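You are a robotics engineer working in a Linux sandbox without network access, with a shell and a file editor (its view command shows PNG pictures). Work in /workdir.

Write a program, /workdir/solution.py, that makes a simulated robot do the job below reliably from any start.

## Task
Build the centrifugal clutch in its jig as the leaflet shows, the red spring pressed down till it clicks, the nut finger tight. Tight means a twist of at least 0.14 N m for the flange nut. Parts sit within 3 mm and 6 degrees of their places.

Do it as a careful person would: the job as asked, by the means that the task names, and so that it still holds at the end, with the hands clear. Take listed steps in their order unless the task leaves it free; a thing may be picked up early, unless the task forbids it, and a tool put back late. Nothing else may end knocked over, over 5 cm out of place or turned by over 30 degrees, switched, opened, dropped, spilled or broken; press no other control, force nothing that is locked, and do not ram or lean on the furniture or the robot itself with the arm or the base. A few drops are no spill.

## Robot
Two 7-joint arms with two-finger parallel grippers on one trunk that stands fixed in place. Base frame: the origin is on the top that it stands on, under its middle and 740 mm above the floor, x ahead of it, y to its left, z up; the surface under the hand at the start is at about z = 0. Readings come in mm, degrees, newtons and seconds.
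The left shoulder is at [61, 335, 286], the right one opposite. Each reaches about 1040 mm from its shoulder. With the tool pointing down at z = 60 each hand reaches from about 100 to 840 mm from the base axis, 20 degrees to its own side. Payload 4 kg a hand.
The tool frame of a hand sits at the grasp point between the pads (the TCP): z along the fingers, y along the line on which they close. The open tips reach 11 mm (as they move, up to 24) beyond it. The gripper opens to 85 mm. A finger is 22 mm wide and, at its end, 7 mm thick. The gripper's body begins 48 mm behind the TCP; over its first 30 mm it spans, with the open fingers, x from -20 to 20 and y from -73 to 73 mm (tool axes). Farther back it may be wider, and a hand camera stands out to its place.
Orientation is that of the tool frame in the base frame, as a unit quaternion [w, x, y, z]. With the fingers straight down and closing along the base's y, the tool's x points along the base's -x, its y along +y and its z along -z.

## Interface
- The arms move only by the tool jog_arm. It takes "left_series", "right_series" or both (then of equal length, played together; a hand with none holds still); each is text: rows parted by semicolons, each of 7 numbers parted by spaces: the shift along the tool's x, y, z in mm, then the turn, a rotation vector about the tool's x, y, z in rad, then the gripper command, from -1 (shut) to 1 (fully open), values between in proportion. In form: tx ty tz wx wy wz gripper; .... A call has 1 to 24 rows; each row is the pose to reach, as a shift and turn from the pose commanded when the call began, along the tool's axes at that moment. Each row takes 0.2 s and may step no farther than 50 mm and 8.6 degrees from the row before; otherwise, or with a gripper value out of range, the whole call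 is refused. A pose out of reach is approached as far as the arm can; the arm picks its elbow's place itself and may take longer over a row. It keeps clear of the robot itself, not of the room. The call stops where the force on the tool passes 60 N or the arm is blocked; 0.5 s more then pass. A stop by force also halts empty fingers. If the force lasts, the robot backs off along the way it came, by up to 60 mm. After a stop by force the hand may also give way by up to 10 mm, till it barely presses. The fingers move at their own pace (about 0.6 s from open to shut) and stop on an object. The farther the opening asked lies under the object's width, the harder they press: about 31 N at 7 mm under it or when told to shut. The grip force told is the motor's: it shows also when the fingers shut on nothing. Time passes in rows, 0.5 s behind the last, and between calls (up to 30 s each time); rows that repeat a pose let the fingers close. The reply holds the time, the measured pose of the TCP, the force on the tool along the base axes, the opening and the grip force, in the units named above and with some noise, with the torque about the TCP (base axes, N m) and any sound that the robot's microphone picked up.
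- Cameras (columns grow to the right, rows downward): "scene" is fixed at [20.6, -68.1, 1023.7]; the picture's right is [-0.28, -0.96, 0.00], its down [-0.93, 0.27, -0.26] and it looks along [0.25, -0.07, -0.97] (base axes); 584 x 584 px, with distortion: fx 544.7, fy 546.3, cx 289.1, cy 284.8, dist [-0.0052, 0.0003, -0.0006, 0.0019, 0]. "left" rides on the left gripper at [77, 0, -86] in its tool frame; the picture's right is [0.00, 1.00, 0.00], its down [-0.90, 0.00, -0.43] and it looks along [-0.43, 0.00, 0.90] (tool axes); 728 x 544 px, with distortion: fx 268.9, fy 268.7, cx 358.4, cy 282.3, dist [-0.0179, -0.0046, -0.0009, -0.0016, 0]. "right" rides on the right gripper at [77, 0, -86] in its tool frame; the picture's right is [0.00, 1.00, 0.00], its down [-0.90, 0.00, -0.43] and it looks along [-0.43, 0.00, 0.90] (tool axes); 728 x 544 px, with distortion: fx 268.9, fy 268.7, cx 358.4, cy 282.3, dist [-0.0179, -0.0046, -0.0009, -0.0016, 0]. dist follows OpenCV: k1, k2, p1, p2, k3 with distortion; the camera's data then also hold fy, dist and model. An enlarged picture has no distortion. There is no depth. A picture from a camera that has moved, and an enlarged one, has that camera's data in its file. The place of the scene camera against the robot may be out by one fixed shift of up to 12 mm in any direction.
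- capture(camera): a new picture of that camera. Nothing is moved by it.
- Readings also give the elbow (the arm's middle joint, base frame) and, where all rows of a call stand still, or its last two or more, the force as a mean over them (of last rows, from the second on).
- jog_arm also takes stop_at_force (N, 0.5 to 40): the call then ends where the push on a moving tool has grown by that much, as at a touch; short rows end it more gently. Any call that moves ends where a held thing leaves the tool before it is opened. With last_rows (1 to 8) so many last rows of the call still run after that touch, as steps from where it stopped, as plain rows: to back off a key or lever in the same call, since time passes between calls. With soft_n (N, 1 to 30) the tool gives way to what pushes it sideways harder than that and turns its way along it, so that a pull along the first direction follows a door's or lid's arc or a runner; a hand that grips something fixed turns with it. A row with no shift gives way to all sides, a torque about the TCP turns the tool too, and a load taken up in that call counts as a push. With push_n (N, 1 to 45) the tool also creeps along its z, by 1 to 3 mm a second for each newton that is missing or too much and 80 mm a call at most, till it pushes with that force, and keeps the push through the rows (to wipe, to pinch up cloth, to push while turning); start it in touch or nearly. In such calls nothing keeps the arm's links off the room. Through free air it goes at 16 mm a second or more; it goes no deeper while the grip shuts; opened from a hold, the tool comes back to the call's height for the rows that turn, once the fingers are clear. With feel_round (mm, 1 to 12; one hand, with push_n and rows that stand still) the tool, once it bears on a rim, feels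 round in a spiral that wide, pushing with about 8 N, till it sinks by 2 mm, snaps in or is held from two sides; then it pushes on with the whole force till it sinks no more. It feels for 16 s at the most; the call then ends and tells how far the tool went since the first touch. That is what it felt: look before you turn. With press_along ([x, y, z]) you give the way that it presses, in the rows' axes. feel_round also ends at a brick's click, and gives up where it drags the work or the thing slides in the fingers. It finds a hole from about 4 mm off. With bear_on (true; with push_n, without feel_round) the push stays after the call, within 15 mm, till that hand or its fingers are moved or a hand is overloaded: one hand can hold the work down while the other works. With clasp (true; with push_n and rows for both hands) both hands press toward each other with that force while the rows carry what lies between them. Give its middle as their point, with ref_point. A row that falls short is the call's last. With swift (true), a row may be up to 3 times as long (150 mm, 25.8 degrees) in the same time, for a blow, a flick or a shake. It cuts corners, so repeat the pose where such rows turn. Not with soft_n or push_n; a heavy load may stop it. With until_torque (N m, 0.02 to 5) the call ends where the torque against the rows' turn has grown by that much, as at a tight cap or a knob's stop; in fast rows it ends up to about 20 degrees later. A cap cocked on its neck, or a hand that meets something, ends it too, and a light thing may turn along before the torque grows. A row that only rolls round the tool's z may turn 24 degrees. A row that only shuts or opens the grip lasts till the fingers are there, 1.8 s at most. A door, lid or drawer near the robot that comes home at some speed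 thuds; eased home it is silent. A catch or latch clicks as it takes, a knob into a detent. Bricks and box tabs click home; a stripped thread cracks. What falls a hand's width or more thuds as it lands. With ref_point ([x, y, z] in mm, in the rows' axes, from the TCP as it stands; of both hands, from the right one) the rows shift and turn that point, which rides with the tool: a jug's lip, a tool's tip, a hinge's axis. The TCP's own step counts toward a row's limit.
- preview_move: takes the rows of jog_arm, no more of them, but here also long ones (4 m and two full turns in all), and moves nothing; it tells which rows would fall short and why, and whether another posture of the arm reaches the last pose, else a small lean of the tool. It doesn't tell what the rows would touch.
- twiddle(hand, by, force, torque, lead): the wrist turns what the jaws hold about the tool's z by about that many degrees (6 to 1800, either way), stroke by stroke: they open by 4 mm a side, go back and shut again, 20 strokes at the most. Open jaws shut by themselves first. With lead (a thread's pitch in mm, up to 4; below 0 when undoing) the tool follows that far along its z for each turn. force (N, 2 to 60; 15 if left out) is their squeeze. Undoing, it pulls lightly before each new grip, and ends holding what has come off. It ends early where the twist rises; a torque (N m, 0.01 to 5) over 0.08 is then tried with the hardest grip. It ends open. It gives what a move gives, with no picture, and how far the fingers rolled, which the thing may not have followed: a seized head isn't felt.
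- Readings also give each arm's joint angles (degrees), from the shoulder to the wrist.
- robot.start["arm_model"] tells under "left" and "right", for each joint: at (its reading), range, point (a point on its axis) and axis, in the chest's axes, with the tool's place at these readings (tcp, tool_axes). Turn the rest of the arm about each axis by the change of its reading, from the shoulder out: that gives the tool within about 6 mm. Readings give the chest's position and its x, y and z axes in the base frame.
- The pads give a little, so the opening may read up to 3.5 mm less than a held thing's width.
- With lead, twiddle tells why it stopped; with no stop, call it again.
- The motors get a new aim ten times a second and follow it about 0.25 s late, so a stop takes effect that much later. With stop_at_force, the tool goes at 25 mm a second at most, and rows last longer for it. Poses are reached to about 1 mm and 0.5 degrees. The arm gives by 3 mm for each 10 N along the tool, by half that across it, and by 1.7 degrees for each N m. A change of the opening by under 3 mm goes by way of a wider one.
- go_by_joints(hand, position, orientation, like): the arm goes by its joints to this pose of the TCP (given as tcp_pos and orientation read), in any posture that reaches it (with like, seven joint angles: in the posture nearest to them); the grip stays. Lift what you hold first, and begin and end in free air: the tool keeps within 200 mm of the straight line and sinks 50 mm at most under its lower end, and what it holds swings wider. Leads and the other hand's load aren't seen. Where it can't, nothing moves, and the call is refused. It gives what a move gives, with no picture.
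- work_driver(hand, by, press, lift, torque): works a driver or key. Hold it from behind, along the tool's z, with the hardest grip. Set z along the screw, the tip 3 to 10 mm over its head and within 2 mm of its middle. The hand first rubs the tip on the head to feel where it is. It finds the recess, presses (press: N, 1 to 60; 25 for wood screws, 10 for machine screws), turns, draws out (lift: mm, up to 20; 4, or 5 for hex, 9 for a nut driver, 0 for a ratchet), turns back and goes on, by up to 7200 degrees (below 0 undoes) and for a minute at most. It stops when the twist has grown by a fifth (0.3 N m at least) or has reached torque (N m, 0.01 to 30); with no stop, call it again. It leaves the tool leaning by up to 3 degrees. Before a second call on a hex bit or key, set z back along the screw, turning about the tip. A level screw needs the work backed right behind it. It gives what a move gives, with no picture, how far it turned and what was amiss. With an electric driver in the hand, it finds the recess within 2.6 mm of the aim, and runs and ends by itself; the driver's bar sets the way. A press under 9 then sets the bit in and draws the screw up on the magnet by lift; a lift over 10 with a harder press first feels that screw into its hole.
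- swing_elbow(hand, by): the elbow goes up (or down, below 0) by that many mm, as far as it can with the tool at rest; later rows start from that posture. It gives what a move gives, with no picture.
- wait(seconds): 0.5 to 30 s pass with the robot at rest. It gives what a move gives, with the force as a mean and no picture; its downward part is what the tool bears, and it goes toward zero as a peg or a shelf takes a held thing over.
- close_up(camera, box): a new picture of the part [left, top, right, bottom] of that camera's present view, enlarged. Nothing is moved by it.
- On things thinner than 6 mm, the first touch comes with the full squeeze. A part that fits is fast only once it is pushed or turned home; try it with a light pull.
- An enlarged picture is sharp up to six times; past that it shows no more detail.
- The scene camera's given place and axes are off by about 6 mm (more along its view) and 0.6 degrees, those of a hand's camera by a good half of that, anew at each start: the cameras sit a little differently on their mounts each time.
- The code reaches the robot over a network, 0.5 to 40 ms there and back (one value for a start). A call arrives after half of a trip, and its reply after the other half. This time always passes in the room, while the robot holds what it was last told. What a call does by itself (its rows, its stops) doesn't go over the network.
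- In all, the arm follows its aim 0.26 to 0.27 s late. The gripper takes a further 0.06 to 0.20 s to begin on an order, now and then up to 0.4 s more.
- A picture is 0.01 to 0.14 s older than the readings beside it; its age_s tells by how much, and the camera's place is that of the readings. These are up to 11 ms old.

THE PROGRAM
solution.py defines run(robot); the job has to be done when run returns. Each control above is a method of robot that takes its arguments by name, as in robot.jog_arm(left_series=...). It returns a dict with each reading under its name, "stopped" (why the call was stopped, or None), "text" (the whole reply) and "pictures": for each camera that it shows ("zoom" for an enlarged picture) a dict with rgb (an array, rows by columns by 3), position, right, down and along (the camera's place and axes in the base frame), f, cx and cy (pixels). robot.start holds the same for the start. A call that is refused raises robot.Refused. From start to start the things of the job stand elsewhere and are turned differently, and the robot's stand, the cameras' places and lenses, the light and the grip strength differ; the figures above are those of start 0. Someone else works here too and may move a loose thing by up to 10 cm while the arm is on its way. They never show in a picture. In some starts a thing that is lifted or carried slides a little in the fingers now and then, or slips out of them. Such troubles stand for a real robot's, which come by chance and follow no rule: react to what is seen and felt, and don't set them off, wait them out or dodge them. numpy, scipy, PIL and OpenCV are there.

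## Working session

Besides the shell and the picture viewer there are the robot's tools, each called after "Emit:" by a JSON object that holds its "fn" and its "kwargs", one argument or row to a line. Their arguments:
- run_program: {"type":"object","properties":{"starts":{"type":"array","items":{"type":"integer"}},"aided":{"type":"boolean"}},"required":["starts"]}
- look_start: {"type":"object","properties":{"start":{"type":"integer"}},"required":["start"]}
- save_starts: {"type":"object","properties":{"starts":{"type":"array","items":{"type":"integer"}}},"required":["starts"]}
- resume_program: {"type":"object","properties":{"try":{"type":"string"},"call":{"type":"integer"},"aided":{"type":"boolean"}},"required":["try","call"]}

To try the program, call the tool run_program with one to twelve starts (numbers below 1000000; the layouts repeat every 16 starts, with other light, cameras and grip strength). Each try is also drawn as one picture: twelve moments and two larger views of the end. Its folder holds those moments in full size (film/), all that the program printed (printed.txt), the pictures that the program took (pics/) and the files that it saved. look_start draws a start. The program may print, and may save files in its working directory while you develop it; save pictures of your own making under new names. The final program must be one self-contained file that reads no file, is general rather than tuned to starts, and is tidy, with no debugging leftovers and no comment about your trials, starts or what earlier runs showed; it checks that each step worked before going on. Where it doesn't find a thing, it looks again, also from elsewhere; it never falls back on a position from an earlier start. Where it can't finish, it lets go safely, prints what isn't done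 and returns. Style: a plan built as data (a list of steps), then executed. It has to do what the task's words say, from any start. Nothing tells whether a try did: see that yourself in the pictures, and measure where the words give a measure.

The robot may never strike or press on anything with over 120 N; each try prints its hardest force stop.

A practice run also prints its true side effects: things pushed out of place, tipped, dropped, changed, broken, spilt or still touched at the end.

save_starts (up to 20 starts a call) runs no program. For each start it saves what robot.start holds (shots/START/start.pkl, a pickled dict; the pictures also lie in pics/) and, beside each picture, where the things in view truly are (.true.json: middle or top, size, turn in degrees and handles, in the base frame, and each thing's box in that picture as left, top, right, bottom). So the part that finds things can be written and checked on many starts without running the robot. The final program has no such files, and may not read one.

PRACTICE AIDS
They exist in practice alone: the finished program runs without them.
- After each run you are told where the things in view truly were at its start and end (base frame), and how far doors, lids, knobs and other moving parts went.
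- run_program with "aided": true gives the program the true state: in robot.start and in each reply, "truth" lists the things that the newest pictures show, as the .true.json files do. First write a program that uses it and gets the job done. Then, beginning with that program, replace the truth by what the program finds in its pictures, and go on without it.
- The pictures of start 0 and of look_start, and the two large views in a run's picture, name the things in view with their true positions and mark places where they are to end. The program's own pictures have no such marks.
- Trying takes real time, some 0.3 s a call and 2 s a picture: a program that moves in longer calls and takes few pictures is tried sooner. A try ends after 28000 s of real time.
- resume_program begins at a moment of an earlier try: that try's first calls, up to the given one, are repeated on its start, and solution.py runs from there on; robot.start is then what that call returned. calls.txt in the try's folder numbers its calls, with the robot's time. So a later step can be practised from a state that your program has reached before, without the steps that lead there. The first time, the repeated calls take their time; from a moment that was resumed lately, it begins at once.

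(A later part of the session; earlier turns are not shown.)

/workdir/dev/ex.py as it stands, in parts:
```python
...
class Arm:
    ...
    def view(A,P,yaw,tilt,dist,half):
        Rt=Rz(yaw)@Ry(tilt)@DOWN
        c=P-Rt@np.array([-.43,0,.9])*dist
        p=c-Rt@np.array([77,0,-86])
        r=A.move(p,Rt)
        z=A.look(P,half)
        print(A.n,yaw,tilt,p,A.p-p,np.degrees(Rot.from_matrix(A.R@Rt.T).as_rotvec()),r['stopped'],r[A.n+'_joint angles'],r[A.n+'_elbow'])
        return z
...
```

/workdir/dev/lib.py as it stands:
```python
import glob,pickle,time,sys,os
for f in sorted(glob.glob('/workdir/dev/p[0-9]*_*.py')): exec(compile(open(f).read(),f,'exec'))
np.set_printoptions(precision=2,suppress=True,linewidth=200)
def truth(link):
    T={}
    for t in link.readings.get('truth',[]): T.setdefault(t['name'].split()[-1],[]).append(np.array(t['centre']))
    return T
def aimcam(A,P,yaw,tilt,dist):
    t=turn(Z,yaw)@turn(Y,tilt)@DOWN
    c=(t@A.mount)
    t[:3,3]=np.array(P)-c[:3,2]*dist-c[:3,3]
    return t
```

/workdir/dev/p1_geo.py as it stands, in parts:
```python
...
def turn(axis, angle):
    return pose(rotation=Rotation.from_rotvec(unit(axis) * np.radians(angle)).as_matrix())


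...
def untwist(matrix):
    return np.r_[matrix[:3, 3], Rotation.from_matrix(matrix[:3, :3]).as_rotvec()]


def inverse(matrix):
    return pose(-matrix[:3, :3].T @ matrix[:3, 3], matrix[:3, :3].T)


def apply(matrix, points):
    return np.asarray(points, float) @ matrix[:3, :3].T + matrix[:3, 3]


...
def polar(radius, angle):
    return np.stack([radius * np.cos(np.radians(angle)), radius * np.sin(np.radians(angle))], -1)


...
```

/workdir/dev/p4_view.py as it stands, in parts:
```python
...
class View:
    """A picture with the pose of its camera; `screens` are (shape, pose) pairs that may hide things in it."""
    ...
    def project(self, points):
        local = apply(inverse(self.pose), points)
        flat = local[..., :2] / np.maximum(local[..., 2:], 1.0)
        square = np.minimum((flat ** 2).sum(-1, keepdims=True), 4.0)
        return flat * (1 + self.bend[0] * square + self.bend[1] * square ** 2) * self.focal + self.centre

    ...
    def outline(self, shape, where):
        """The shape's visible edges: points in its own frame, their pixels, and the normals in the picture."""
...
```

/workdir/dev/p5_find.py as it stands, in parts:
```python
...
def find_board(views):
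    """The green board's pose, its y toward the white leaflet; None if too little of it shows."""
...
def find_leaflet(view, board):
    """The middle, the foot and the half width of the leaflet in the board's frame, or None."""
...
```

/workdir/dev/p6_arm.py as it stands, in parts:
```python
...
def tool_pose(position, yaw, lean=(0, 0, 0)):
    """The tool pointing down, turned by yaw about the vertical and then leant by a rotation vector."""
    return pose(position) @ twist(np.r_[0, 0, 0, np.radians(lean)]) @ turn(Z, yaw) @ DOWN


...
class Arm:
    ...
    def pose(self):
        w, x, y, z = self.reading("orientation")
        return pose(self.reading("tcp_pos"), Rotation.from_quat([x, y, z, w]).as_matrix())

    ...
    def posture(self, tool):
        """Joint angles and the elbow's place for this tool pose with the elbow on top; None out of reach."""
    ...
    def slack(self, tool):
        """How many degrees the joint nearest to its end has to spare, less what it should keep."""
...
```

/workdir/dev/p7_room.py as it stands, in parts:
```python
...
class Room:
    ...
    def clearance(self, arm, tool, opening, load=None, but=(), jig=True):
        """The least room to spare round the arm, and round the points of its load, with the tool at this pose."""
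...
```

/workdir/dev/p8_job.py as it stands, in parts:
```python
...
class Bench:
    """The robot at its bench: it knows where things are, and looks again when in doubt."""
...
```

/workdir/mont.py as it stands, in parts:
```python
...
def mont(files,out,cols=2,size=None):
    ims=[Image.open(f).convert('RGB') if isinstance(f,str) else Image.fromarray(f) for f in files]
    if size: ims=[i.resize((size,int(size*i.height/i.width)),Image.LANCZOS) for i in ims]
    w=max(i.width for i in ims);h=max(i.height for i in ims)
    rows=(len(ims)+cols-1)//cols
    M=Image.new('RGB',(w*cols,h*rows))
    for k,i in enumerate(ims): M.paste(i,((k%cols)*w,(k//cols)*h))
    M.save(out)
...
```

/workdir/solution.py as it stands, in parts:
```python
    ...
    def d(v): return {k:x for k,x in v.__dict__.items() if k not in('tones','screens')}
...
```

```bash
cd /workdir; cat dev/p6_arm.py dev/p7_room.py dev/p8_job.py; cat solution.py
```

```text
# ---------------------------------------------------------------- arms

DOWN = pose(rotation=np.diag([-1.0, 1.0, -1.0]))
OPEN = 85.0


def tool_pose(position, yaw, lean=(0, 0, 0)):
    """The tool pointing down, turned by yaw about the vertical and then leant by a rotation vector."""
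    return pose(position) @ twist(np.r_[0, 0, 0, np.radians(lean)]) @ turn(Z, yaw) @ DOWN


def yaw_and_lean(tool):
    lean = swing(-Z, tool[:3, 2])
    return heading(-(inverse(lean) @ tool)[:3, 0]), np.degrees(untwist(lean)[3:])


def tip_depth(opening):
    """How far the finger tips reach beyond the TCP; they move on an arc."""
    return 24.3 - 57.15 + np.sqrt(57.15 ** 2 - (opening / 2 - 5.5) ** 2)


@functools.lru_cache(maxsize=8)
def hand_shape(opening):
    """What of the fingers may stand between the hand's camera and a part."""
    shape, tip = Shape(), tip_depth(opening)
    for side in (-1, 1):
        for half_width, thickness, back, front in ((11.5, 8.5, 24, -0.5), (14, 20, 40, 24), (20, 31, 60, 40)):
            across = sorted(side * (opening / 2 + np.array([-1, thickness])))
            shape.prism(rectangle(-half_width, half_width, *across), tip - back, tip - front, drawn=False)
    return shape.prism(rectangle(-38, 38, -45, 45), -70, -55, drawn=False).build()


@functools.lru_cache(maxsize=64)
def hand_points(opening):
    """Points on the hand and wrist in the tool's frame, each with the room that it needs around it."""
    tip, inner, rows = tip_depth(opening), opening / 2, []
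    for back, half_width, thickness, room in ((0, 11, 7, 0.3), (6, 11, 7, 0.3), (14, 11, 8, 0.5), (25, 13, 13, 1.5),
                                              (38, 19, 22, 3), (52, 20, 31, 4)):
        rows += [(x, side * (inner + y), tip - back, room) for side in (-1, 1)
                 for x in np.linspace(-half_width, half_width, 5) for y in (0, thickness / 2, thickness)]
    rows += [(x, y, -56, 10) for x in (-14, 0, 14) for y in np.linspace(-54, 54, 8)]
    rows += [(0, y, -80, 25) for y in (-45, 45)] + [(x, 0, -80, 25) for x in (-20, 0, 20)]
    rows += [(x, y, z, 9) for x, z in ((58, -90), (80, -80), (99, -72), (108, -98)) for y in (-22, 0, 22)]
    rows += [(50, y, -160, 35) for y in (-25, 25)] + [(0, 0, -z, 54) for z in range(115, 320, 40)]
    return np.array(rows, float)


def zyz(rotation):
    return np.degrees([np.arctan2(rotation[1, 2], rotation[0, 2]), np.arccos(np.clip(rotation[2, 2], -1, 1)),
                       np.arctan2(rotation[2, 1], -rotation[2, 0])])


class Link:
    """The robot with its newest readings."""

    def __init__(self, robot):
        self.robot, self.Refused = robot, robot.Refused
        self.readings = dict(robot.start)

    def call(self, name, **arguments):
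        reply = getattr(self.robot, name)(**arguments)
        self.readings.update(reply)
        return reply


class Arm:
    def __init__(self, link, name):
        self.link, self.name = link, name
        model = link.readings["arm_model"][name]
        joints = np.array(model["point"]) + link.readings["chest position"]
        self.sense = -np.sign(model["axis"][0][2])
        self.ranges = np.array(model["range"])
        self.shoulder = np.r_[joints[0, :2], joints[1, 2]]
        self.upper, self.fore = norm(joints[3] - joints[1]), norm(joints[5] - joints[3])
        self.hand = norm(np.array(model["tcp"]) - model["point"][5])
        self.lens = link.readings["pictures"][name]
        self.told_mount = inverse(self.pose) @ View(self.lens).pose
        self.lever = self.told_mount[:3, :3].T @ self.told_mount[:3, 3]
        self.correction = np.eye(4)
        self.home = self.pose
        self.grip = OPEN

    def reading(self, key):
        return self.link.readings[f"{self.name}_{key}"]

    @property
    def pose(self):
        w, x, y, z = self.reading("orientation")
        return pose(self.reading("tcp_pos"), Rotation.from_quat([x, y, z, w]).as_matrix())

    @property
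    def opening(self):
        return self.reading("grip_width")

    @property
    def mount(self):
        return self.told_mount @ self.correction

    def wrist(self, tool):
        return tool[:3, 3] - self.hand * tool[:3, 2]

    def posture(self, tool):
        """Joint angles and the elbow's place for this tool pose with the elbow on top; None out of reach."""
        span = self.wrist(tool) - self.shoulder
        length = norm(span)
        if not abs(self.upper - self.fore) < length < self.upper + self.fore:
            return None
        along = span / length
        hinge = unit(np.cross(Z, along))
        ahead = (self.upper ** 2 - self.fore ** 2 + length ** 2) / (2 * length)
        upper = ahead * along + np.sqrt(self.upper ** 2 - ahead ** 2) * np.cross(along, hinge)
        fore = unit(span - upper)
        bend = angle_between(upper, fore)
        forearm = np.c_[np.cross(hinge, fore), hinge, fore]
        roll, nod, spin = zyz(forearm.T @ tool[:3, :3] @ np.diag([-1.0, -1.0, 1.0]))
        if abs(roll) > 110:
            roll, nod, spin = wrap(roll + 180), -nod, wrap(spin + 180)
        pitch = angle_between(Z, fore) * np.sign(fore @ np.cross(hinge, Z)) - bend
        angles = np.array([-self.sense * heading(span), wrap(pitch), 0, bend, self.sense * roll, nod, self.sense * spin])
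        return angles, self.shoulder + upper

    def slack(self, tool):
        """How many degrees the joint nearest to its end has to spare, less what it should keep."""
        found = self.posture(tool)
        if found is None:
            return -90.0
        spare = np.minimum(found[0] - self.ranges[:, 0], self.ranges[:, 1] - found[0])
        keep = [10, 10, 0, 3 if found[0][3] > 90 else 16, 10, 5, 20]
        return float((spare - keep).min())

    def sweep(self, start, goal):
        """Poses from start to goal on which the wrist goes round the shoulder and the roll stays in its range."""
        ends = []
        for tool in (start, goal):
            span = self.wrist(tool) - self.shoulder
            yaw, lean = yaw_and_lean(tool)
            roll = (yaw - heading(span)) % 360
            found = self.posture(tool)
            if found:
                roll += 360 * round((180 - self.sense * (found[0][6] + found[0][4]) - roll) / 360)
            ends.append(np.r_[norm(span[:2]), heading(span), tool[2, 3], roll, lean])
        count = int(max(norm(goal[:3, 3] - start[:3, 3]) / 30, abs(ends[1][3] - ends[0][3]) / 7,
                        norm(ends[1][4:] - ends[0][4:]) / 5)) + 1
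        path = []
        for radius, bearing, height, roll, *lean in np.linspace(*ends, count + 1)[1:]:
            tool = tool_pose((0, 0, height), bearing + roll, lean)
            tool[:2, 3] = self.shoulder[:2] + polar(radius, bearing) + self.hand * tool[:2, 2]
            path.append(tool)
        return path

    def aimed(self, point, roll, tilt, distance):
        """The tool pose at which the camera looks at a point. Roll counts from the bearing of the point;
        at a tilt of 25 the camera looks straight down."""
        tool = turn(Z, heading(point - self.shoulder) + roll) @ turn(Y, tilt) @ DOWN
        return pose(point - apply(tool @ self.mount, distance * Z)) @ tool

    def series(self, rows):
        command = 2 * self.grip / OPEN - 1
        return {f"{self.name}_series": ";".join(" ".join(f"{v:.5f}" for v in [*row, command]) for row in rows)}

    def jog(self, rows, **options):
        return self.link.call("jog_arm", **self.series(rows), **options)

    def follow(self, path, pace=45.0, rest=0, **options):
        """Moves through poses by at most `pace` mm a row; gives why the arm was stopped, if it was."""
        path = list(path)
        while path:
            back, rows, last = inverse(self.pose), [], np.zeros(6)
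            while path and len(rows) < 24 - rest:
                row = untwist(back @ path[0])
                if norm(row[3:]) > 2.6 and rows:
                    break
                count = int(max(norm(row[:3] - last[:3]) / pace, np.degrees(norm(row[3:] - last[3:])) / 8.3)) + 1
                last = last + (row - last) / count
                rows.append(last)
                if count == 1:
                    path.pop(0)
            reply = self.jog(rows + [last] * (0 if path else rest), **options)
            if reply["stopped"]:
                return reply["stopped"]
        return None

    def set_grip(self, opening):
        self.grip = float(np.clip(opening, 0, OPEN))
        self.jog([np.zeros(6)] * 2)

    def can_follow(self, path):
        back = inverse(self.pose)
        reply = self.link.call("preview_move", **self.series([untwist(back @ tool) for tool in path]))
        return "every row is in reach" in reply["text"]

    def raise_elbow(self):
        """Brings the elbow back on top if it has drifted."""
        found = self.posture(self.pose)
        if found and norm(found[1] - self.reading("elbow")) > 90:
            self.link.call("swing_elbow", hand=self.name, by=found[1][2] - self.reading("elbow")[2])

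    def photo(self, point, half):
        """An enlarged picture that reaches `half` mm to each side of a point."""
        local = apply(inverse(self.pose @ self.mount), point)
        flat = local[:2] / max(local[2], 1.0)
        flat *= 1 + self.lens["dist"][0] * min(flat @ flat, 3.0)
        size = np.array(self.lens["rgb"].shape[1::-1])
        reach = np.minimum(self.lens["f"] * half / max(local[2], 1.0) * size / size[1], size / 2)
        middle = np.clip(flat * self.lens["f"] + (self.lens["cx"], self.lens["cy"]), reach, size - reach)
        box = [int(v) for v in np.r_[middle - reach, middle + reach]]
        picture = self.link.call("close_up", camera=self.name, box=box)["pictures"]["zoom"]
        view = View(picture)
        view.told[:3, 3] = self.reading("tcp_pos") + view.told[:3, :3] @ self.lever
        view.pose = view.told @ self.correction
        view.tool = view.told @ inverse(self.told_mount)
        view.screens = [(hand_shape(round(self.opening)), view.tool)]
        return view


# ---------------------------------------------------------------- the room, and ways through it

class Trouble(Exception):
    """Something didn't go as it should."""


def box_distance(points, low, high):
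    beyond = np.maximum(low - points, points - high)
    return np.linalg.norm(np.maximum(beyond, 0), axis=-1) + np.minimum(beyond.max(-1), 0)


def post_distance(points, posts):
    """Distance to the nearest of upright cylinders, given as rows of x, y, radius and top."""
    side = np.linalg.norm(points[:, None, :2] - posts[:, :2], axis=2) - posts[:, 2]
    above = points[:, None, 2] - posts[:, 3]
    return (np.hypot(np.maximum(side, 0), np.maximum(above, 0)) + np.minimum(np.maximum(side, above), 0)).min(1)


class Room:
    """What the arms must keep clear of. The board's frame lies on the table, its y toward the leaflet."""

    def __init__(self, arms):
        self.arms = arms
        self.board = None
        self.leaflet = (0.0, BOARD_SIZE[1] / 2 + 20, 1000.0)
        self.jig = None
        self.things = []

    def floor(self, point):
        inside = (np.abs(apply(inverse(self.board), point)[..., :2]) < BOARD_SIZE / 2).all(-1)
        return np.where(inside, BOARD_TOP, 0.0)

    def ground_distance(self, points):
        half = BOARD_SIZE / 2
        local = apply(inverse(self.board), points)
        return np.minimum(points[:, 2], box_distance(local, np.r_[-half, -50], np.r_[half, BOARD_TOP]))

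    def leaflet_distance(self, points):
        """Distance to the leaflet, or to the wall that may stand right behind it."""
        middle, foot, half_width = self.leaflet
        along, behind, z = (apply(inverse(self.board), points) - (middle, foot, 0)).T
        face = unit([-LEAFLET_HEIGHT, 0.9 * LEAFLET_DEPTH]) @ [behind, z]
        sheet = np.maximum.reduce([np.abs(along) - half_width, face, z - LEAFLET_HEIGHT])
        return np.minimum(sheet, LEAFLET_DEPTH + 15 - behind)

    def posts(self, but=(), jig=True):
        posts = [(0, 0, 55, 1200), *((*arm.shoulder[:2], 50, arm.shoulder[2] + 50) for arm in self.arms)]
        posts += [(*thing.middle[:2], thing.radius, thing.top) for thing in self.things if thing not in but]
        if jig and self.jig is not None:
            x, y, z = self.jig[:3, 3]
            posts += [(x, y, 52, z + 20), (x, y, 42, z + TALL_PIN_TOP + 8), (x, y, 22, z + SHOULDER), (x, y, 12, z + 100)]
        return np.array(posts, float)

    def clearance(self, arm, tool, opening, load=None, but=(), jig=True):
        """The least room to spare round the arm, and round the points of its load, with the tool at this pose."""
        hand = hand_points(round(opening))
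        points, needs = [apply(tool, hand[:, :3])], [hand[:, 3]]
        found = arm.posture(tool)
        if found:
            points.append(np.linspace(arm.wrist(tool), found[1], 5)[1:])
            needs.append(np.linspace(54, 66, 4))
        if load is not None:
            points.append(apply(tool, load))
            needs.append(np.full(len(load), 6.0))
        points, needs = np.vstack(points), np.concatenate(needs)
        distance = np.minimum.reduce([self.ground_distance(points), self.leaflet_distance(points) - 3,
                                      post_distance(points, self.posts(but, jig))])
        for other in self.arms:
            if other is not arm:
                chain = [other.posture(other.home)[1], other.wrist(other.home), apply(other.home, (0, 0, -30))]
                links = np.vstack([np.linspace(a, b, 7) for a, b in zip(chain, chain[1:])])
                sizes = np.r_[np.full(7, 62), np.linspace(62, 110, 7)]
                distance = np.minimum(distance, (np.linalg.norm(points[:, None] - links, axis=2) - sizes).min(1))
        return float((distance - needs).min())

    def in_sight(self, eye, point, but=()):
        line = point + np.arange(15, norm(eye - point), 8)[:, None] * unit(eye - point)
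        return min(post_distance(line, self.posts(but)).min(), self.leaflet_distance(line).min()) > 6

    def raised(self, arm, tool, height):
        """The tool lifted to a height, and brought in or out as far as the arm needs for that."""
        outward = np.r_[unit(arm.wrist(tool)[:2] - arm.shoulder[:2]), 0]
        lifted = shift(z=max(height - tool[2, 3], 0)) @ tool
        for step in (0, -15, 15, -30, 30, -60, 60, -100):
            if arm.slack(pose(step * outward) @ lifted) > -2:
                return pose(step * outward) @ lifted
        return lifted

    def routes(self, arm, goal, load=None, but=()):
        """Clear ways from where the tool is to the goal, the most direct first."""
        start = arm.pose
        ways = [[]] + [[self.raised(arm, start, z), self.raised(arm, goal, z)] for z in (100, 150, 190, 250, 330)]
        for z in (190, 300):
            bearing = heading(self.board[:3, 3] - arm.shoulder)
            hub = tool_pose((*arm.shoulder[:2] + polar(400, bearing), z), bearing + 180)
            ways.append([self.raised(arm, start, z), hub, self.raised(arm, goal, z)])
        least_room = min(0.0, self.clearance(arm, start, arm.grip, load, but) - 0.5)
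        least_slack = min(-3.0, arm.slack(start) - 1)
        for stops in ways:
            stops = [start, *stops, goal]
            path = [tool for a, b in zip(stops, stops[1:]) if norm(a - b) > 1e-6 for tool in arm.sweep(a, b)]
            if all(arm.slack(tool) >= least_slack
                   and self.clearance(arm, tool, arm.grip, load, but) >= (
                       least_room if norm(tool[:2, 3] - start[:2, 3]) < 20 else
                       0 if norm(tool[:2, 3] - goal[:2, 3]) < 40 else 6) for tool in path):
                yield path or [goal]

    def travel(self, arm, goal, load=None, but=(), then=()):
        """Takes the tool to the goal if there is a clear way from which the poses `then` can be reached too."""
        for other in self.arms:
            if other is not arm and norm(other.pose[:3, 3] - other.home[:3, 3]) > 15:
                if not self.travel(other, other.home):
                    raise Trouble(f"the {other.name} arm can't get out of the way")
        for path in itertools.islice(self.routes(arm, goal, load, but), 2):
            marks = [path[k] for k in np.unique(np.linspace(0, len(path) - 1, 18).astype(int))]
            if arm.can_follow([*marks, *then]):
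                stopped = arm.follow(path, rest=1)
                if stopped:
                    raise Trouble(f"the {arm.name} arm was stopped on its way: {stopped}")
                arm.raise_elbow()
                return True
        return False


# ---------------------------------------------------------------- getting to know the place

class Bench:
    """The robot at its bench: it knows where things are, and looks again when in doubt."""

    def __init__(self, robot):
        self.link = Link(robot)
        self.arms = [Arm(self.link, "left"), Arm(self.link, "right")]
        self.room = Room(self.arms)

    def first_look(self):
        """Finds the board roughly, and parks the arms."""
        pictures = self.link.readings["pictures"]
        views = [View(pictures["scene"])]
        for arm in self.arms:
            views.append(View(pictures[arm.name]))
            views[-1].tool = arm.pose
        self.room.board = find_board(views)
        for yaw in (0, 90, 180) if self.room.board is None else ():
            for arm in self.arms:
                tool = tool_pose((*arm.shoulder[:2] + polar(380, -15 * arm.sense), 380), yaw * arm.sense)
                arm.follow(arm.sweep(arm.pose, tool), rest=1)
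                views.append(arm.photo(apply(arm.pose, 400 * Z), 1000))
            views.append(View(self.link.call("capture", camera="scene")["pictures"]["scene"]))
            self.room.board = find_board(views)
            if self.room.board is not None:
                break
        if self.room.board is None:
            raise Trouble("the board is nowhere to be seen")
        for arm in self.arms:
            self.park(arm)

    def park(self, arm):
        """Chooses a resting place high up to the arm's own side, and goes there with the elbow on top."""
        for bearing in arm.sense * np.array([25, 10, 0, -10, -20]):
            home = tool_pose((*arm.shoulder[:2] + polar(270, bearing), 345), bearing + 90 * arm.sense)
            if self.room.clearance(arm, home, OPEN) > 5:
                break
        arm.home = home
        x, y, z, w = Rotation.from_matrix(home[:3, :3]).as_quat()
        try:
            self.link.call("go_by_joints", hand=arm.name, position=home[:3, 3].tolist(), orientation=[w, x, y, z],
                           like=arm.posture(home)[0].tolist())
        except self.link.Refused:
            arm.follow(arm.sweep(arm.pose, home))
            arm.raise_elbow()

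    def go_over(self, arm, along):
        """Takes a hand high over a point of the board's middle line, its picture lying along the board."""
        yaw = heading(self.room.board[:3, 1])
        tools = [tool_pose(apply(self.room.board, (share * along, 0, height)), yaw + flip)
                 for share in (1, 0.5, 0) for height in (290, 330) for flip in (0, 180)]
        if not any(arm.slack(tool) > 0 and self.room.travel(arm, tool) for tool in tools):
            raise Trouble(f"the {arm.name} hand can't get over the board")

    def halves(self):
        """Each arm with the direction, along the board, of the half that it looks over."""
        left, right = self.arms
        lead = (left.shoulder - right.shoulder) @ self.room.board[:3, 0]
        side = 1 if lead > 300 else -1
        return [(left, side), (right, -side)]

    def photograph_half(self, arm, side):
        self.go_over(arm, 140 * side)
        return [arm.photo(apply(self.room.board, (190 * side, across, 0)), 160) for across in (-100, 100)]

    def learn_place(self):
        """Measures the board, the leaflet and the jig, calibrates both hand cameras, and notes the loose things."""
        room, views = self.room, []
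        self.first_look()
        for arm, side in self.halves():
            fresh = self.photograph_half(arm, side)
            fresh.append(arm.photo(room.board[:3, 3], 1000))
            if room.jig is None:
                self.measure_board(fresh[-1:], (12, 8, 5, 3))
                middle = find_back_plate(fresh[-1], room.board)
                if middle is None:
                    raise Trouble("the back plate is not in the jig")
                room.jig = pose(middle)
            self.calibrate(arm)
            for view in fresh:
                view.pose = view.told @ arm.correction
            views += fresh
        self.measure_board(views, (4, 3, 2, 1.4, 1))
        self.views = views

    def measure_board(self, views, spreads):
        room = self.room
        room.board = fit(BOARD, room.board, views, spreads, shifts=(30, 30, 0), turns=(0, 0, 5))
        found = [find_leaflet(view, room.board) for view in views if view.focal[0] < 1.2 * self.arms[0].lens["f"]]
        room.leaflet = min(filter(None, found), key=lambda leaflet: leaflet[2], default=room.leaflet)

    def calibrate(self, arm):
        """Looks at the back plate from several sides to learn how the camera sits on the hand."""
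        room, views, places = self.room, [], []
        looks = [(70, 15, 290), (140, 0, 190), (215, 22, 200), (290, 0, 190), (250, 0, 270), (180, 0, 270), (100, 0, 230)]
        if arm.sense < 0:
            looks = [(360 - roll, tilt, distance) for roll, tilt, distance in looks]
        for roll, tilt, distance in looks:
            middle = apply(room.jig, BACK_PLATE.middle)
            tool = arm.aimed(middle, roll, tilt, distance)
            if len(views) == 4 or arm.slack(tool) < 0 or not room.travel(arm, tool):
                continue
            arm.follow([tool], rest=2)
            view = arm.photo(middle, 60)
            guesses = [room.jig @ turn(Z, yaw) for yaw in ([0] if views else np.arange(-60, 60, 4))]
            place = slide_to_edges(BACK_PLATE, guesses, view, 18)[0][1]
            place = fit(BACK_PLATE, place, [view], COARSE + FINE, turns=(1, 1, 5))
            if agreement(BACK_PLATE, place, [view]) > 0.5:
                room.jig = levelled(pose((*place[:2, 3], BOARD_TOP), place[:3, :3]))
                views.append(view)
                places.append(levelled(place))
        if len(views) < 3:
            raise Trouble(f"the {arm.name} camera doesn't get a good view of the back plate")
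        arm.correction, room.jig = calibrate(views, places)
        self.cal = views
exec(open('/workdir/dev/lib.py').read())
def run(robot):
    t0=time.time()
    b=Bench(robot);cal={}
    oc=b.calibrate
    def c(arm):
        oc(arm);cal[arm.name]=b.cal
        print(arm.name,len(b.cal),untwist(b.room.jig)*[1,1,1,57,57,57],untwist(arm.correction)*[1,1,1,57,57,57],round(agreement(BACK_PLATE,b.room.jig,b.cal),2),round(time.time()-t0))
    b.calibrate=c
    b.learn_place()
    print(untwist(b.room.board)*[1,1,1,57,57,57],np.array(b.room.leaflet))
    def d(v): return {k:x for k,x in v.__dict__.items() if k not in('tones','screens')}
    pickle.dump(dict(views=[d(v) for v in b.views],cal={k:[d(v) for v in V] for k,V in cal.items()},board=b.room.board,jig=b.room.jig,leaflet=b.room.leaflet),open('S.pkl','wb'))
```

```bash
cd /workdir; python3 tt.py; cat tt.py; cat mont.py; cat dev/meas.py | head -40; ls runs shots
```

```text
== 0 L [430 164 306] [0.0, 0.0, 1.0, 0.0] R [ 381 -258  344] [0.0, 0.0, 1.0, 0.0] chest [-0.0, -0.1, 286.1]
   bush 238,-159,23 y-20; plate 270,-50,63 y-90; board 280,-50,14 y-90; leaflet 560,-50,133 y-90; shoe 104,10,8 y152; shoe 136,-154,22 y-45; shoe 332,61,22 y-126; spacer 450,10,4 y-53 T180; washer 210,-280,24 y-90; nut 168,-235,20 y97; spring 325,170,26 y-90; drum 190,-385,32 y-136 T16; cover 227,170,24 y-90
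== 1 L [417 194 335] [0.0, 0.0, 1.0, 0.0] R [ 440 -134  325] [0.0, 0.0, 1.0, 0.0] chest [-0.1, 0.0, 285.7]
   bush 313,-319,23 y152; plate 270,-50,63 y-90; board 280,-50,14 y-90; leaflet 560,-50,133 y-90; shoe 106,36,8 y-9; shoe 267,-128,22 y-31; shoe 404,-84,22 y135; spacer 159,114,18 y121; washer 210,-280,24 y-90; nut 427,-216,20 y31; spring 325,170,26 y-90; drum 98,-126,30 y-56 T12; cover 227,170,24 y-90
== 2 L [443 315 339] [0.001, -0.001, 1.0, 0.0] R [451 -88 321] [0.0, 0.0, 1.0, 0.0] chest [-0.0, 0.0, 285.9]
   bush 136,82,23 y139; plate 270,0,63 y-90; board 280,0,14 y-90; leaflet 560,0,133 y-90; shoe 117,136,15 y141 T32; shoe 234,100,22 y126; shoe 241,306,22 y-75; spacer 339,-220,18 y177; washer 210,-230,24 y-90; nut 454,-108,9 y-33 T154; spring 325,220,26 y-90; drum 101,-158,30 y35 T12; cover 227,220,24 y-90
== 3 L [412 205 326] [0.001, 0.0, 1.0, 0.0] R [ 430 -163  304] [0.0, 0.0, 1.0, 0.0] chest [0.1, 0.1, 286.0]
   bush 518,50,23 y-85; plate 450,20,63 y0; board 450,30,14 y0; leaflet 441,308,133 y-1; shoe 207,-91,22 y4; shoe 402,-151,8 y36; shoe 473,141,22 y131; spacer 522,10,18 y-42; washer 680,-40,24 y0; nut 739,-82,20 y40; spring 230,75,26 y0; drum 658,88,36 y36; cover 230,-23,24 y0
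== 4 L [422 183 337] [0.0, 0.0, 1.0, 0.0] R [ 424 -178  352] [0.0, 0.0, 1.0, 0.0] chest [-0.1, -0.1, 285.9]
   bush 545,28,23 y148; plate 450,20,63 y0; board 450,30,14 y0; leaflet 507,296,133 y0; shoe 333,143,22 y-102; shoe 432,-134,16 y-83 T26; shoe 556,-56,22 y28; spacer 330,49,18 y-89; washer 680,-40,24 y0; nut 590,124,20 y34; spring 230,75,26 y0; drum 700,-141,31 y-34 T14; cover 230,-23,24 y0
== 5 L [422 181 275] [0.0, 0.0, 1.0, 0.0] R [ 466 -279  349] [0.0, 0.0, 1.0, 0.0] chest [-0.1, 0.0, 285.7]
   bush 333,-307,23 y-74; plate 270,0,63 y-90; board 280,0,14 y-90; leaflet 557,-7,133 y-89; shoe 96,2,8 y38; shoe 263,-141,22 y-78; shoe 306,297,22 y-70; spacer 341,5,18 y-86; washer 210,-230,24 y-90; nut 403,-66,20 y23; spring 325,220,26 y-90; drum 392,-181,36 y102; cover 227,220,24 y-90
== 6 L [433 154 316] [0.0, 0.0, 1.0, 0.0] R [ 424 -177  330] [0.001, 0.0, 1.0, 0.001] chest [0.1, -0.1, 285.7]
   bush 407,-3,23 y176; plate 320,-50,63 y-90; board 330,-50,14 y-90; leaflet 609,-64,133 y-88; shoe 273,-169,22 y24; shoe 447,202,22 y135; shoe 453,-95,22 y-32; spacer 474,89,18 y106; washer 260,-280,24 y-90; nut 228,-114,20 y-87; spring 375,170,26 y-90; drum 151,-206,30 y-174 T12; cover 277,170,24 y-90
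== 7 L [434 151 275] [0.0, 0.0, 1.0, 0.0] R [ 425 -175  304] [0.0, 0.0, 1.0, 0.0] chest [-0.0, 0.0, 285.9]
   bush 216,-386,23 y-84; plate 320,-100,63 y-90; board 330,-100,14 y-90; leaflet 615,-97,133 y-91; shoe 163,-147,8 y155; shoe 415,-91,22 y-60; shoe 445,181,22 y96; spacer 471,27,18 y-107; washer 260,-330,24 y-90; nut 209,-301,20 y147; spring 375,120,26 y-90; drum 438,-263,36 y-155; cover 277,120,24 y-90
== 8 L [437 142 302] [0.0, 0.0, 1.0, 0.0] R [ 427 -172  272] [0.0, 0.0, 1.0, 0.0] chest [0.0, 0.0, 285.8]
   bush 196,-328,23 y-75; plate 270,-50,63 y-90; board 280,-50,14 y-90; leaflet 563,-73,133 y-91; shoe 102,4,8 y33; shoe 149,-130,22 y-14; shoe 155,139,22 y-10; spacer 110,-218,4 y-105; washer 210,-280,24 y-90; nut 202,-400,6 y-53 T180; spring 325,170,26 y-90; drum 394,-148,36 y76; cover 227,170,24 y-90
== 9 L [426 172 327] [0.0, 0.0, 1.0, 0.0] R [ 483 -249  314] [0.0, 0.0, 1.0, 0.0] chest [0.0, -0.0, 285.7]
   bush 288,-313,23 y93; plate 270,-100,63 y-90; board 280,-100,14 y-90; leaflet 565,-125,133 y-90; shoe 107,-161,16 y57 T16; shoe 113,-19,14 y129 T25; shoe 347,-95,22 y-55; spacer 417,-52,18 y14; washer 210,-330,24 y-90; nut 245,-391,20 y-135; spring 325,120,26 y-90; drum 401,37,36 y8; cover 227,120,24 y-90
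== 10 L [418 192 336] [0.0, 0.0, 1.0, 0.0] R [ 439 -136  325] [0.0, 0.0, 1.0, 0.0] chest [0.1, -0.2, 285.8]
   bush 748,-82,23 y-51; plate 450,20,63 y0; board 450,30,14 y0; leaflet 450,310,133 y0; shoe 354,153,22 y58; shoe 490,129,22 y115; shoe 582,175,22 y-93; spacer 427,-152,4 y79; washer 680,-40,24 y0; nut 767,64,20 y-45; spring 230,75,26 y0; drum 593,52,36 y-128; cover 230,-23,24 y0
== 11 L [448 102 320] [0.0, -0.001, 1.0, 0.0] R [ 468 -276  340] [0.0, 0.0, 1.0, 0.0] chest [-0.0, -0.1, 285.8]
   bush 436,51,23 y101; plate 320,-50,63 y-90; board 330,-50,14 y-90; leaflet 610,-50,133 y-90; shoe 190,-144,22 y-36; shoe 318,-165,22 y-61; shoe 460,-18,22 y81; spacer 406,-74,18 y-133; washer 260,-280,24 y-90; nut 471,-107,20 y15; spring 375,170,26 y-90; drum 454,-180,36 y82; cover 277,170,24 y-90
== 12 L [459 -25 378] [0.0, 0.0, 1.0, 0.0] R [ 400 -511  373] [0.0, 0.0, 1.0, 0.0] chest [-0.0, 0.0, 285.9]
   bush 170,-216,9 y-178; plate 320,-150,63 y-90; board 330,-150,14 y-90; leaflet 609,-175,133 y-88; shoe 163,-130,15 y83 T90; shoe 404,-183,22 y54; shoe 460,27,22 y-78; spacer 152,-316,4 y8; washer 260,-380,24 y-90; nut 371,-424,20 y125; spring 375,70,26 y-90; drum 445,-375,36 y95; cover 277,70,24 y-90
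== 13 L [479 257 271] [0.0, 0.0, 1.0, 0.0] R [ 500 -215  286] [0.001, 0.0, 1.0, 0.0] chest [0.2, 0.0, 285.8]
   bush 438,-162,23 y65; plate 320,50,63 y-90; board 330,50,14 y-90; leaflet 606,94,133 y-89; shoe 167,12,17 y-167 T26; shoe 243,163,22 y23; shoe 452,12,22 y-78; spacer 407,106,18 y-10; washer 260,-180,24 y-90; nut 152,-62,6 y175; spring 375,270,26 y-90; drum 211,-277,32 y-96 T15; cover 277,270,24 y-90
== 14 L [458 -39 378] [0.0, 0.0, 1.0, 0.0] R [ 403 -431  365] [0.001, -0.001, 1.0, -0.001] chest [-0.0, 0.2, 285.9]
   bush 389,-307,23 y-85; plate 270,-100,63 y-90; board 280,-100,14 y-90; leaflet 564,-13,133 y-90; shoe 116,20,15 y-8 T30; shoe 197,-124,22 y-176; shoe 421,103,22 y-71; spacer 375,-375,18 y180; washer 210,-330,24 y-90; nut 411,-212,20 y177; spring 325,120,26 y-90; drum 286,-243,36 y-115; cover 227,120,24 y-90
== 15 L [430 163 332] [0.0, 0.0, 1.0, 0.0] R [ 472 -270  290] [0.0, 0.0, 1.0, 0.0] chest [0.0, 0.1, 285.8]
   bush 281,-255,23 y-147; plate 320,-150,63 y-90; board 330,-150,14 y-90; leaflet 610,-150,133 y-90; shoe 241,-139,22 y127; shoe 357,151,22 y104; shoe 449,126,22 y76; spacer 198,42,18 y-157; washer 260,-380,24 y-90; nut 454,-208,20 y-112; spring 375,70,26 y-90; drum 443,-327,36 y28; cover 277,70,24 y-90
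import json,pickle,glob
import numpy as np
for s in range(16):
    T={}
    for c in('scene','left','right'):
        try: d=json.load(open(f'shots/{s}/pics/000_{c}.true.json'))
        except: continue
        for t in d['things']: T[(t['name'],tuple(t['centre']))]=t
    st=pickle.load(open(f'shots/{s}/start.pkl','rb'))
    print('==',s,'L',np.round(st['left_tcp_pos']).astype(int),st['left_orientation'],'R',np.round(st['right_tcp_pos']).astype(int),st['right_orientation'],'chest',st['chest position'])
    print('  ','; '.join(f"{t['name'].split()[-1]} {','.join(str(int(x)) for x in t['centre'])} y{int(t['yaw'])}"+(f" T{t['tilt']}" if t['tilt'] else '') for k,t in sorted(T.items())))
import sys
from PIL import Image
def mont(files,out,cols=2,size=None):
    ims=[Image.open(f).convert('RGB') if isinstance(f,str) else Image.fromarray(f) for f in files]
    if size: ims=[i.resize((size,int(size*i.height/i.width)),Image.LANCZOS) for i in ims]
    w=max(i.width for i in ims);h=max(i.height for i in ims)
    rows=(len(ims)+cols-1)//cols
    M=Image.new('RGB',(w*cols,h*rows))
    for k,i in enumerate(ims): M.paste(i,((k%cols)*w,(k//cols)*h))
    M.save(out)
if __name__=='__main__':
    mont(sys.argv[4:],sys.argv[1],int(sys.argv[2]),int(sys.argv[3]) or None)
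import sys,pickle
sys.path.insert(0,'/workdir')
for f in('p1_geo','p2_shape','p4_view'): exec(open(f'/workdir/dev/{f}.py').read())
from mont import mont
np.set_printoptions(precision=3,suppress=True,linewidth=200)
def draw(view,items,crop=None):
    im=view.rgb.copy()
    for sh,wh in items:
        _,px,_=view.outline(sh,wh)
        for p in px: cv2.circle(im,(int(round(p[0]*16)),int(round(p[1]*16))),20,(0,255,255),-1,cv2.LINE_AA,4)
    return im
def jig(p):
    s=Shape(1.2)
    s.cylinder(p['R'],p['zp']-p['t'],p['zp'],bevel=p['b0'])
    s.cylinder(p['rh'],p['zp'],p['zh'],bevel=p['b1'])
    s.cylinder(p['rs'],p['zh'],p['zs'],bevel=p['b2'])
    s.cylinder(p['rt'],p['zs'],97,bevel=p['b3'],foot=False)
    for k in range(3):
        s.cylinder(p['r1'],p['zp'],p['z1'],at=polar(p['c1'],120*k),bevel=p['b4'])
        s.cylinder(p['r2'],p['zp'],p['z2'],at=polar(p['c2'],120*k+p['a2']),bevel=p['b4'])
    return s.build()
JP=dict(R=35.5,zp=33,t=3,b0=.5,rh=10.5,zh=52,b1=.6,rs=6,zs=81,b2=.6,rt=5,b3=.8,r1=2.8,z1=58,c1=28,b4=.9,r2=2.4,z2=43,c2=28,a2=60)
def calib(shape,where,views,corr,spreads):
    base=[v.told for v in views]
    def setv(values):
        c=corr@twist(values[6:])
        for v in views: v.pose=v.told@c
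        return where@twist(values[:6])
    def matches_at(values,spread):
        w=setv(values);return [m for m in (v.match(shape,w,spread) for v in views) if m]
    def moved_at(values,ms):
        w=setv(values);return [m.moved(w) for m in ms]
    vals=settle(np.zeros(12),[10,10,10,1e-4,1e-4,.1,5,5,5,.02,.02,.02],spreads,matches_at,moved_at)
    return setv(vals),corr@twist(vals[6:])
def tune(maker,P,sets,keys,step,spread,n=4):
    def score(p):
        s=maker(p);t=0
        for w,V in sets:
            for v in V:
                m=v.match(s,w,spread); t+=(m.support()-0.45).sum()
runs:
002_start0
003_start0
004_start0
005_start14
006_start14
007_start0
007_start12
007_start4
008_start1
008_start10
008_start11
008_start13
008_start14
008_start2
008_start3
008_start5
008_start6
008_start7
008_start8
008_start9

shots:
0
1
10
11
12
13
14
15
2
3
4
5
6
7
8
9
```

View /workdir/start0/pics/000_scene.png

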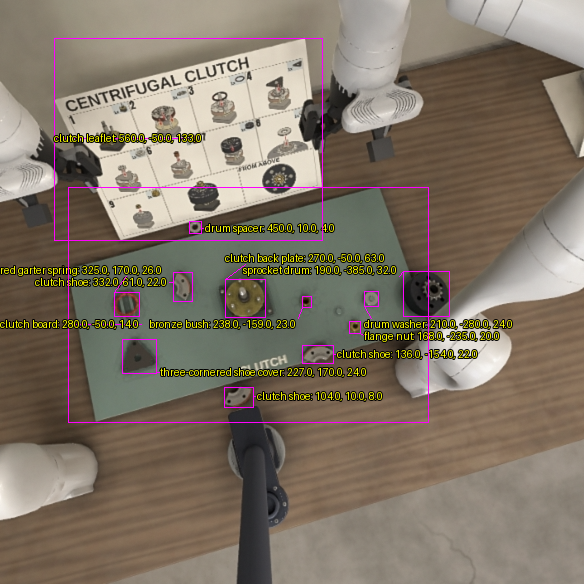

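```bash
cd /workdir; cat > dev/fake.py <<'EOF'
exec(open('/workdir/dev/lib.py').read())
import json
sys.path.insert(0,'/workdir')
from mont import mont
class FakeRobot:
    class Refused(Exception): pass
    def __init__(s,n): s.start=pickle.load(open(f'/workdir/shots/{n}/start.pkl','rb'))
def true_things(s):
    T={}
    for c in('scene','left','right'):
        try: d=json.load(open(f'/workdir/shots/{s}/pics/000_{c}.true.json'))
        except: continue
        for t in d['things']: T[(t['name'],tuple(t['centre']))]=t
    return list(T.values())
def mkview(d):
    v=View.__new__(View);v.__dict__.update(d);v.tones={};v.screens=[];return v
def survey(s):
    f=sorted(glob.glob(f'/workdir/runs/*_start{s}/S.pkl'))[-1]
    D=pickle.load(open(f,'rb'));D['views']=[mkview(d) for d in D['views']];return D
def draw(view,items):
    im=view.rgb.copy()
    for sh,wh in items:
        _,px,_=view.outline(sh,wh)
        for p in px: cv2.circle(im,(int(round(p[0]*16)),int(round(p[1]*16))),14,(0,255,255),-1,cv2.LINE_AA,4)
    return im
EOF
cat > /tmp/a.py <<'EOF'
exec(open('/workdir/dev/fake.py').read())
for s in (3,10,4):
    b=Bench(FakeRobot(s))
    pictures = b.link.readings["pictures"]
    views = [View(pictures["scene"])]
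    for arm in b.arms:
        views.append(View(pictures[arm.name])); views[-1].tool = arm.pose
    b.room.board=find_board(views)
    print(s,untwist(b.room.board)*[1,1,1,57,57,57],find_leaflet(views[0],b.room.board))
    arm=b.arms[0]
    for bearing in arm.sense * np.array([25, 10, 0, -10, -20]):
        home = tool_pose((*arm.shoulder[:2] + polar(270, bearing), 345), bearing + 90 * arm.sense)
        print(bearing,home[:3,3],b.room.clearance(arm,home,OPEN),arm.slack(home),arm.posture(home))
ims=[]
for s in (3,10,4,1):
    ims.append(FakeRobot(s).start['pictures']['scene']['rgb'])
mont(ims,'/tmp/m.png',2)
EOF
python3 /tmp/a.py; tail -5 runs/008_start3/printed.txt; cat runs/008_start3/calls.txt | cut -c1-200
```

```text
3 [448.  28.   0.   0.   0.   0.] (np.float64(-8.0), np.float64(180.0), 220.0)
25.0 [304.8  444.21 345.  ] -95.20693066998888 31.22930968922671 (array([-25.  ,  -5.5 ,   0.  , 104.73,   0.  ,  80.77,  90.  ]), array([ 23.56, 313.06, 704.92]))
10.0 [326.   376.99 345.  ] -27.985007970071194 31.22930968922671 (array([-10.  ,  -5.5 ,   0.  , 104.73,   0.  ,  80.77,  90.  ]), array([ 20.4 , 323.1 , 704.92]))
0.0 [330.1 330.1 345. ] 6.899999999999977 31.229309689226696 (array([ -0.  ,  -5.5 ,   0.  , 104.73,   0.  ,  80.77,  90.  ]), array([ 19.78, 330.1 , 704.92]))
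-10.0 [326.   283.21 345.  ] -0.10103070977515927 31.22930968922671 (array([ 10.  ,  -5.5 ,   0.  , 104.73,   0.  ,  80.77,  90.  ]), array([ 20.4 , 337.1 , 704.92]))
-20.0 [313.82 237.75 345.  ] -6.889338644126212 31.229309689226724 (array([ 20.  ,  -5.5 ,   0.  , 104.73,   0.  ,  80.77,  90.  ]), array([ 22.21, 343.89, 704.92]))
10 [440.  32.   0.   0.   0.   0.] (np.float64(2.0), np.float64(180.0), np.float64(220.0))
25.0 [304.8  443.91 345.  ] -90.90693066998887 31.174638632458695 (array([-25.  ,  -5.51,   0.  , 104.68,   0.  ,  80.83,  90.  ]), array([ 23.49, 312.73, 704.63]))
10.0 [326.   376.69 345.  ] -23.685007970071183 31.174638632458695 (array([-10.  ,  -5.51,   0.  , 104.68,   0.  ,  80.83,  90.  ]), array([ 20.32, 322.79, 704.63]))
0.0 [330.1 329.8 345. ] 11.199999999999989 31.174638632458695 (array([ -0.  ,  -5.51,   0.  , 104.68,   0.  ,  80.83,  90.  ]), array([ 19.71, 329.8 , 704.63]))
-10.0 [326.   282.91 345.  ] 4.186086175466016 31.174638632458695 (array([ 10.  ,  -5.51,   0.  , 104.68,   0.  ,  80.83,  90.  ]), array([ 20.32, 336.81, 704.63]))
-20.0 [313.82 237.45 345.  ] -2.614713426721096 31.174638632458695 (array([ 20.  ,  -5.51,   0.  , 104.68,   0.  ,  80.83,  90.  ]), array([ 22.14, 343.61, 704.63]))
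4 [444.  36.   0.   0.   0.   0.] (np.float64(57.0), np.float64(170.0), 220.0)
25.0 [304.6  444.01 345.  ] -87.00693066998883 31.194136621585045 (array([-25.  ,  -5.51,   0.  , 104.7 ,   0.  ,  80.81,  90.  ]), array([ 23.31, 312.84, 704.74]))
10.0 [325.8  376.79 345.  ] -19.78500797007115 31.194136621585045 (array([-10.  ,  -5.51,   0.  , 104.7 ,   0.  ,  80.81,  90.  ]), array([ 20.14, 322.89, 704.74]))
0.0 [329.9 329.9 345. ] 15.100000000000023 31.19413662158503 (array([ -0.  ,  -5.51,   0.  , 104.7 ,   0.  ,  80.81,  90.  ]), array([ 19.53, 329.9 , 704.74]))
-10.0 [325.8  283.01 345.  ] 8.089847717231066 31.194136621585045 (array([ 10.  ,  -5.51,   0.  , 104.7 ,   0.  ,  80.81,  90.  ]), array([ 20.14, 336.91, 704.74]))
-20.0 [313.62 237.55 345.  ] 1.2926953642658532 31.194136621585045 (array([ 20.  ,  -5.51,   0.  , 104.7 ,   0.  ,  80.81,  90.  ]), array([ 21.96, 343.71, 704.74]))
    self.go_over(arm, 140 * side)
    ~~~~~~~~~~~~^^^^^^^^^^^^^^^^^
  File "/workdir/dev/p8_job.py", line 56, in go_over
    raise Trouble(f"the {arm.name} hand can't get over the board")
<run_path>.Trouble: the left hand can't get over the board
1 5.9 s go_by_joints
2 9.3 s go_by_joints
```

View /tmp/m.png

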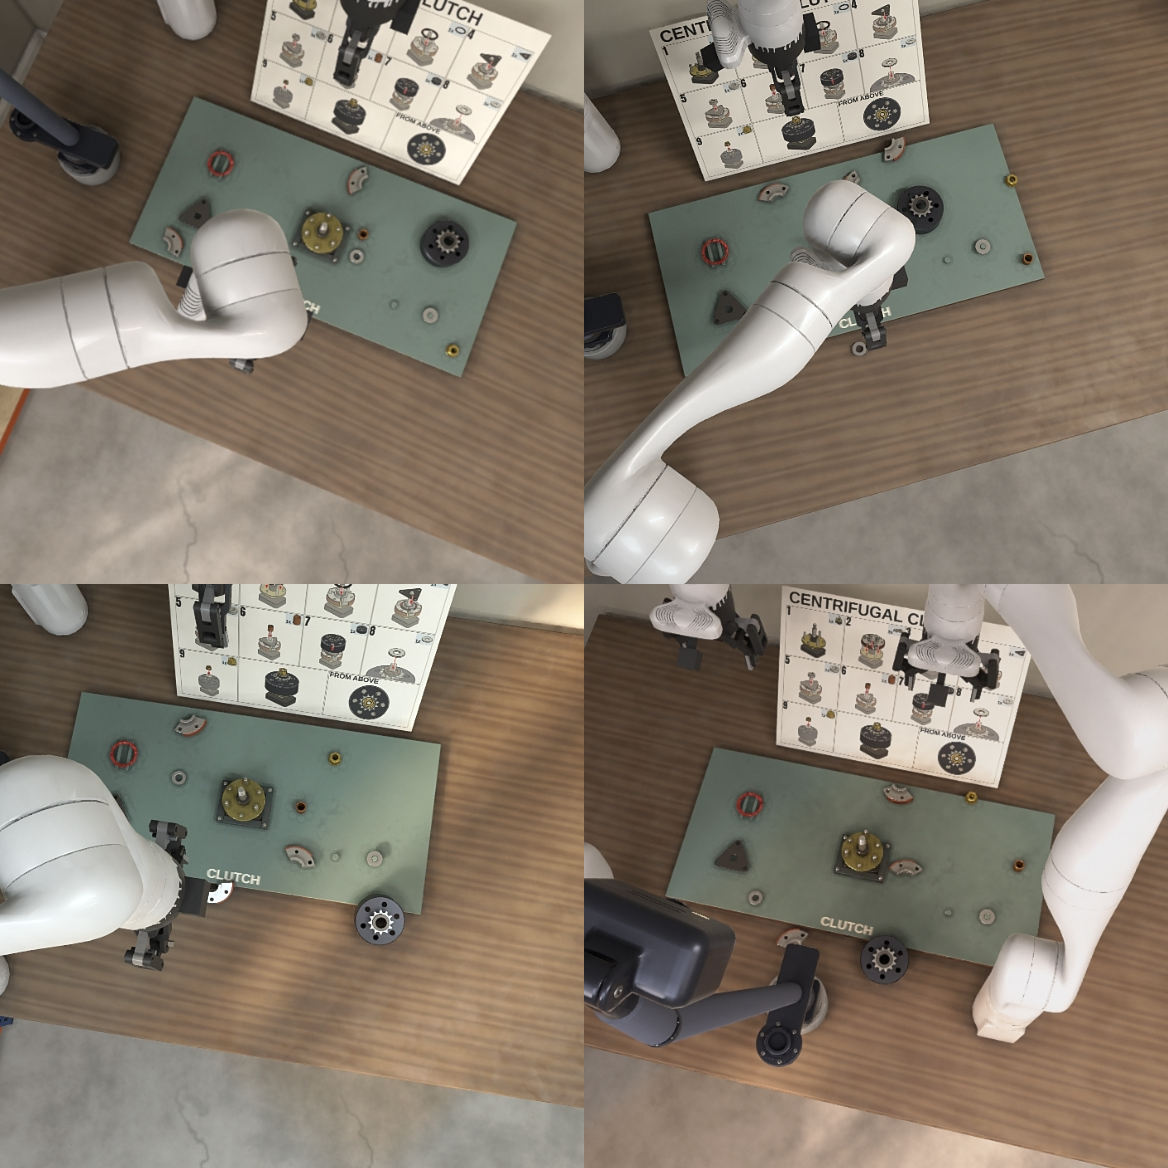

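```bash
cd /workdir; cat > /tmp/a.py <<'EOF'
exec(open('/workdir/dev/fake.py').read())
ims=[]
for s in (0,2,4,14):
    D=survey(s)
    t=[t for t in true_things(s) if 'leaflet' in t['name']][0]
    print(t['centre'],t['size'],t['yaw'])
    F=pose((*t['centre'][:2],0))@turn(Z,t['yaw'])
    for v in (D['views'][2],D['views'][5]):
        im=v.rgb.copy()
        for d,c in((134,(255,0,0)),(185,(0,0,255))):
            P=apply(F,[(-210,-96.5,0),(210,-96.5,0),(210,-96.5+d,265),(-210,-96.5+d,265)])
            Q=np.vstack([np.linspace(a,b,30) for a,b in zip(P,np.roll(P,-1,0))])
            ok=apply(inverse(v.pose),Q)[:,2]>30
            for p in v.project(Q[ok]): cv2.circle(im,(int(p[0]),int(p[1])),1,c,-1)
        ims.append(im)
mont(ims,'/tmp/m.png',2,700)
EOF
python3 /tmp/a.py
```

```text
[560.0, -50.0, 133.0] [420.0, 193.0, 265.0] -90.0
[560.0, 0.0, 133.0] [420.0, 193.0, 265.0] -90.0
[507.0, 296.0, 133.0] [420.0, 193.0, 265.0] 0.0
[564.0, -13.0, 133.0] [420.0, 193.0, 265.0] -90.0
```

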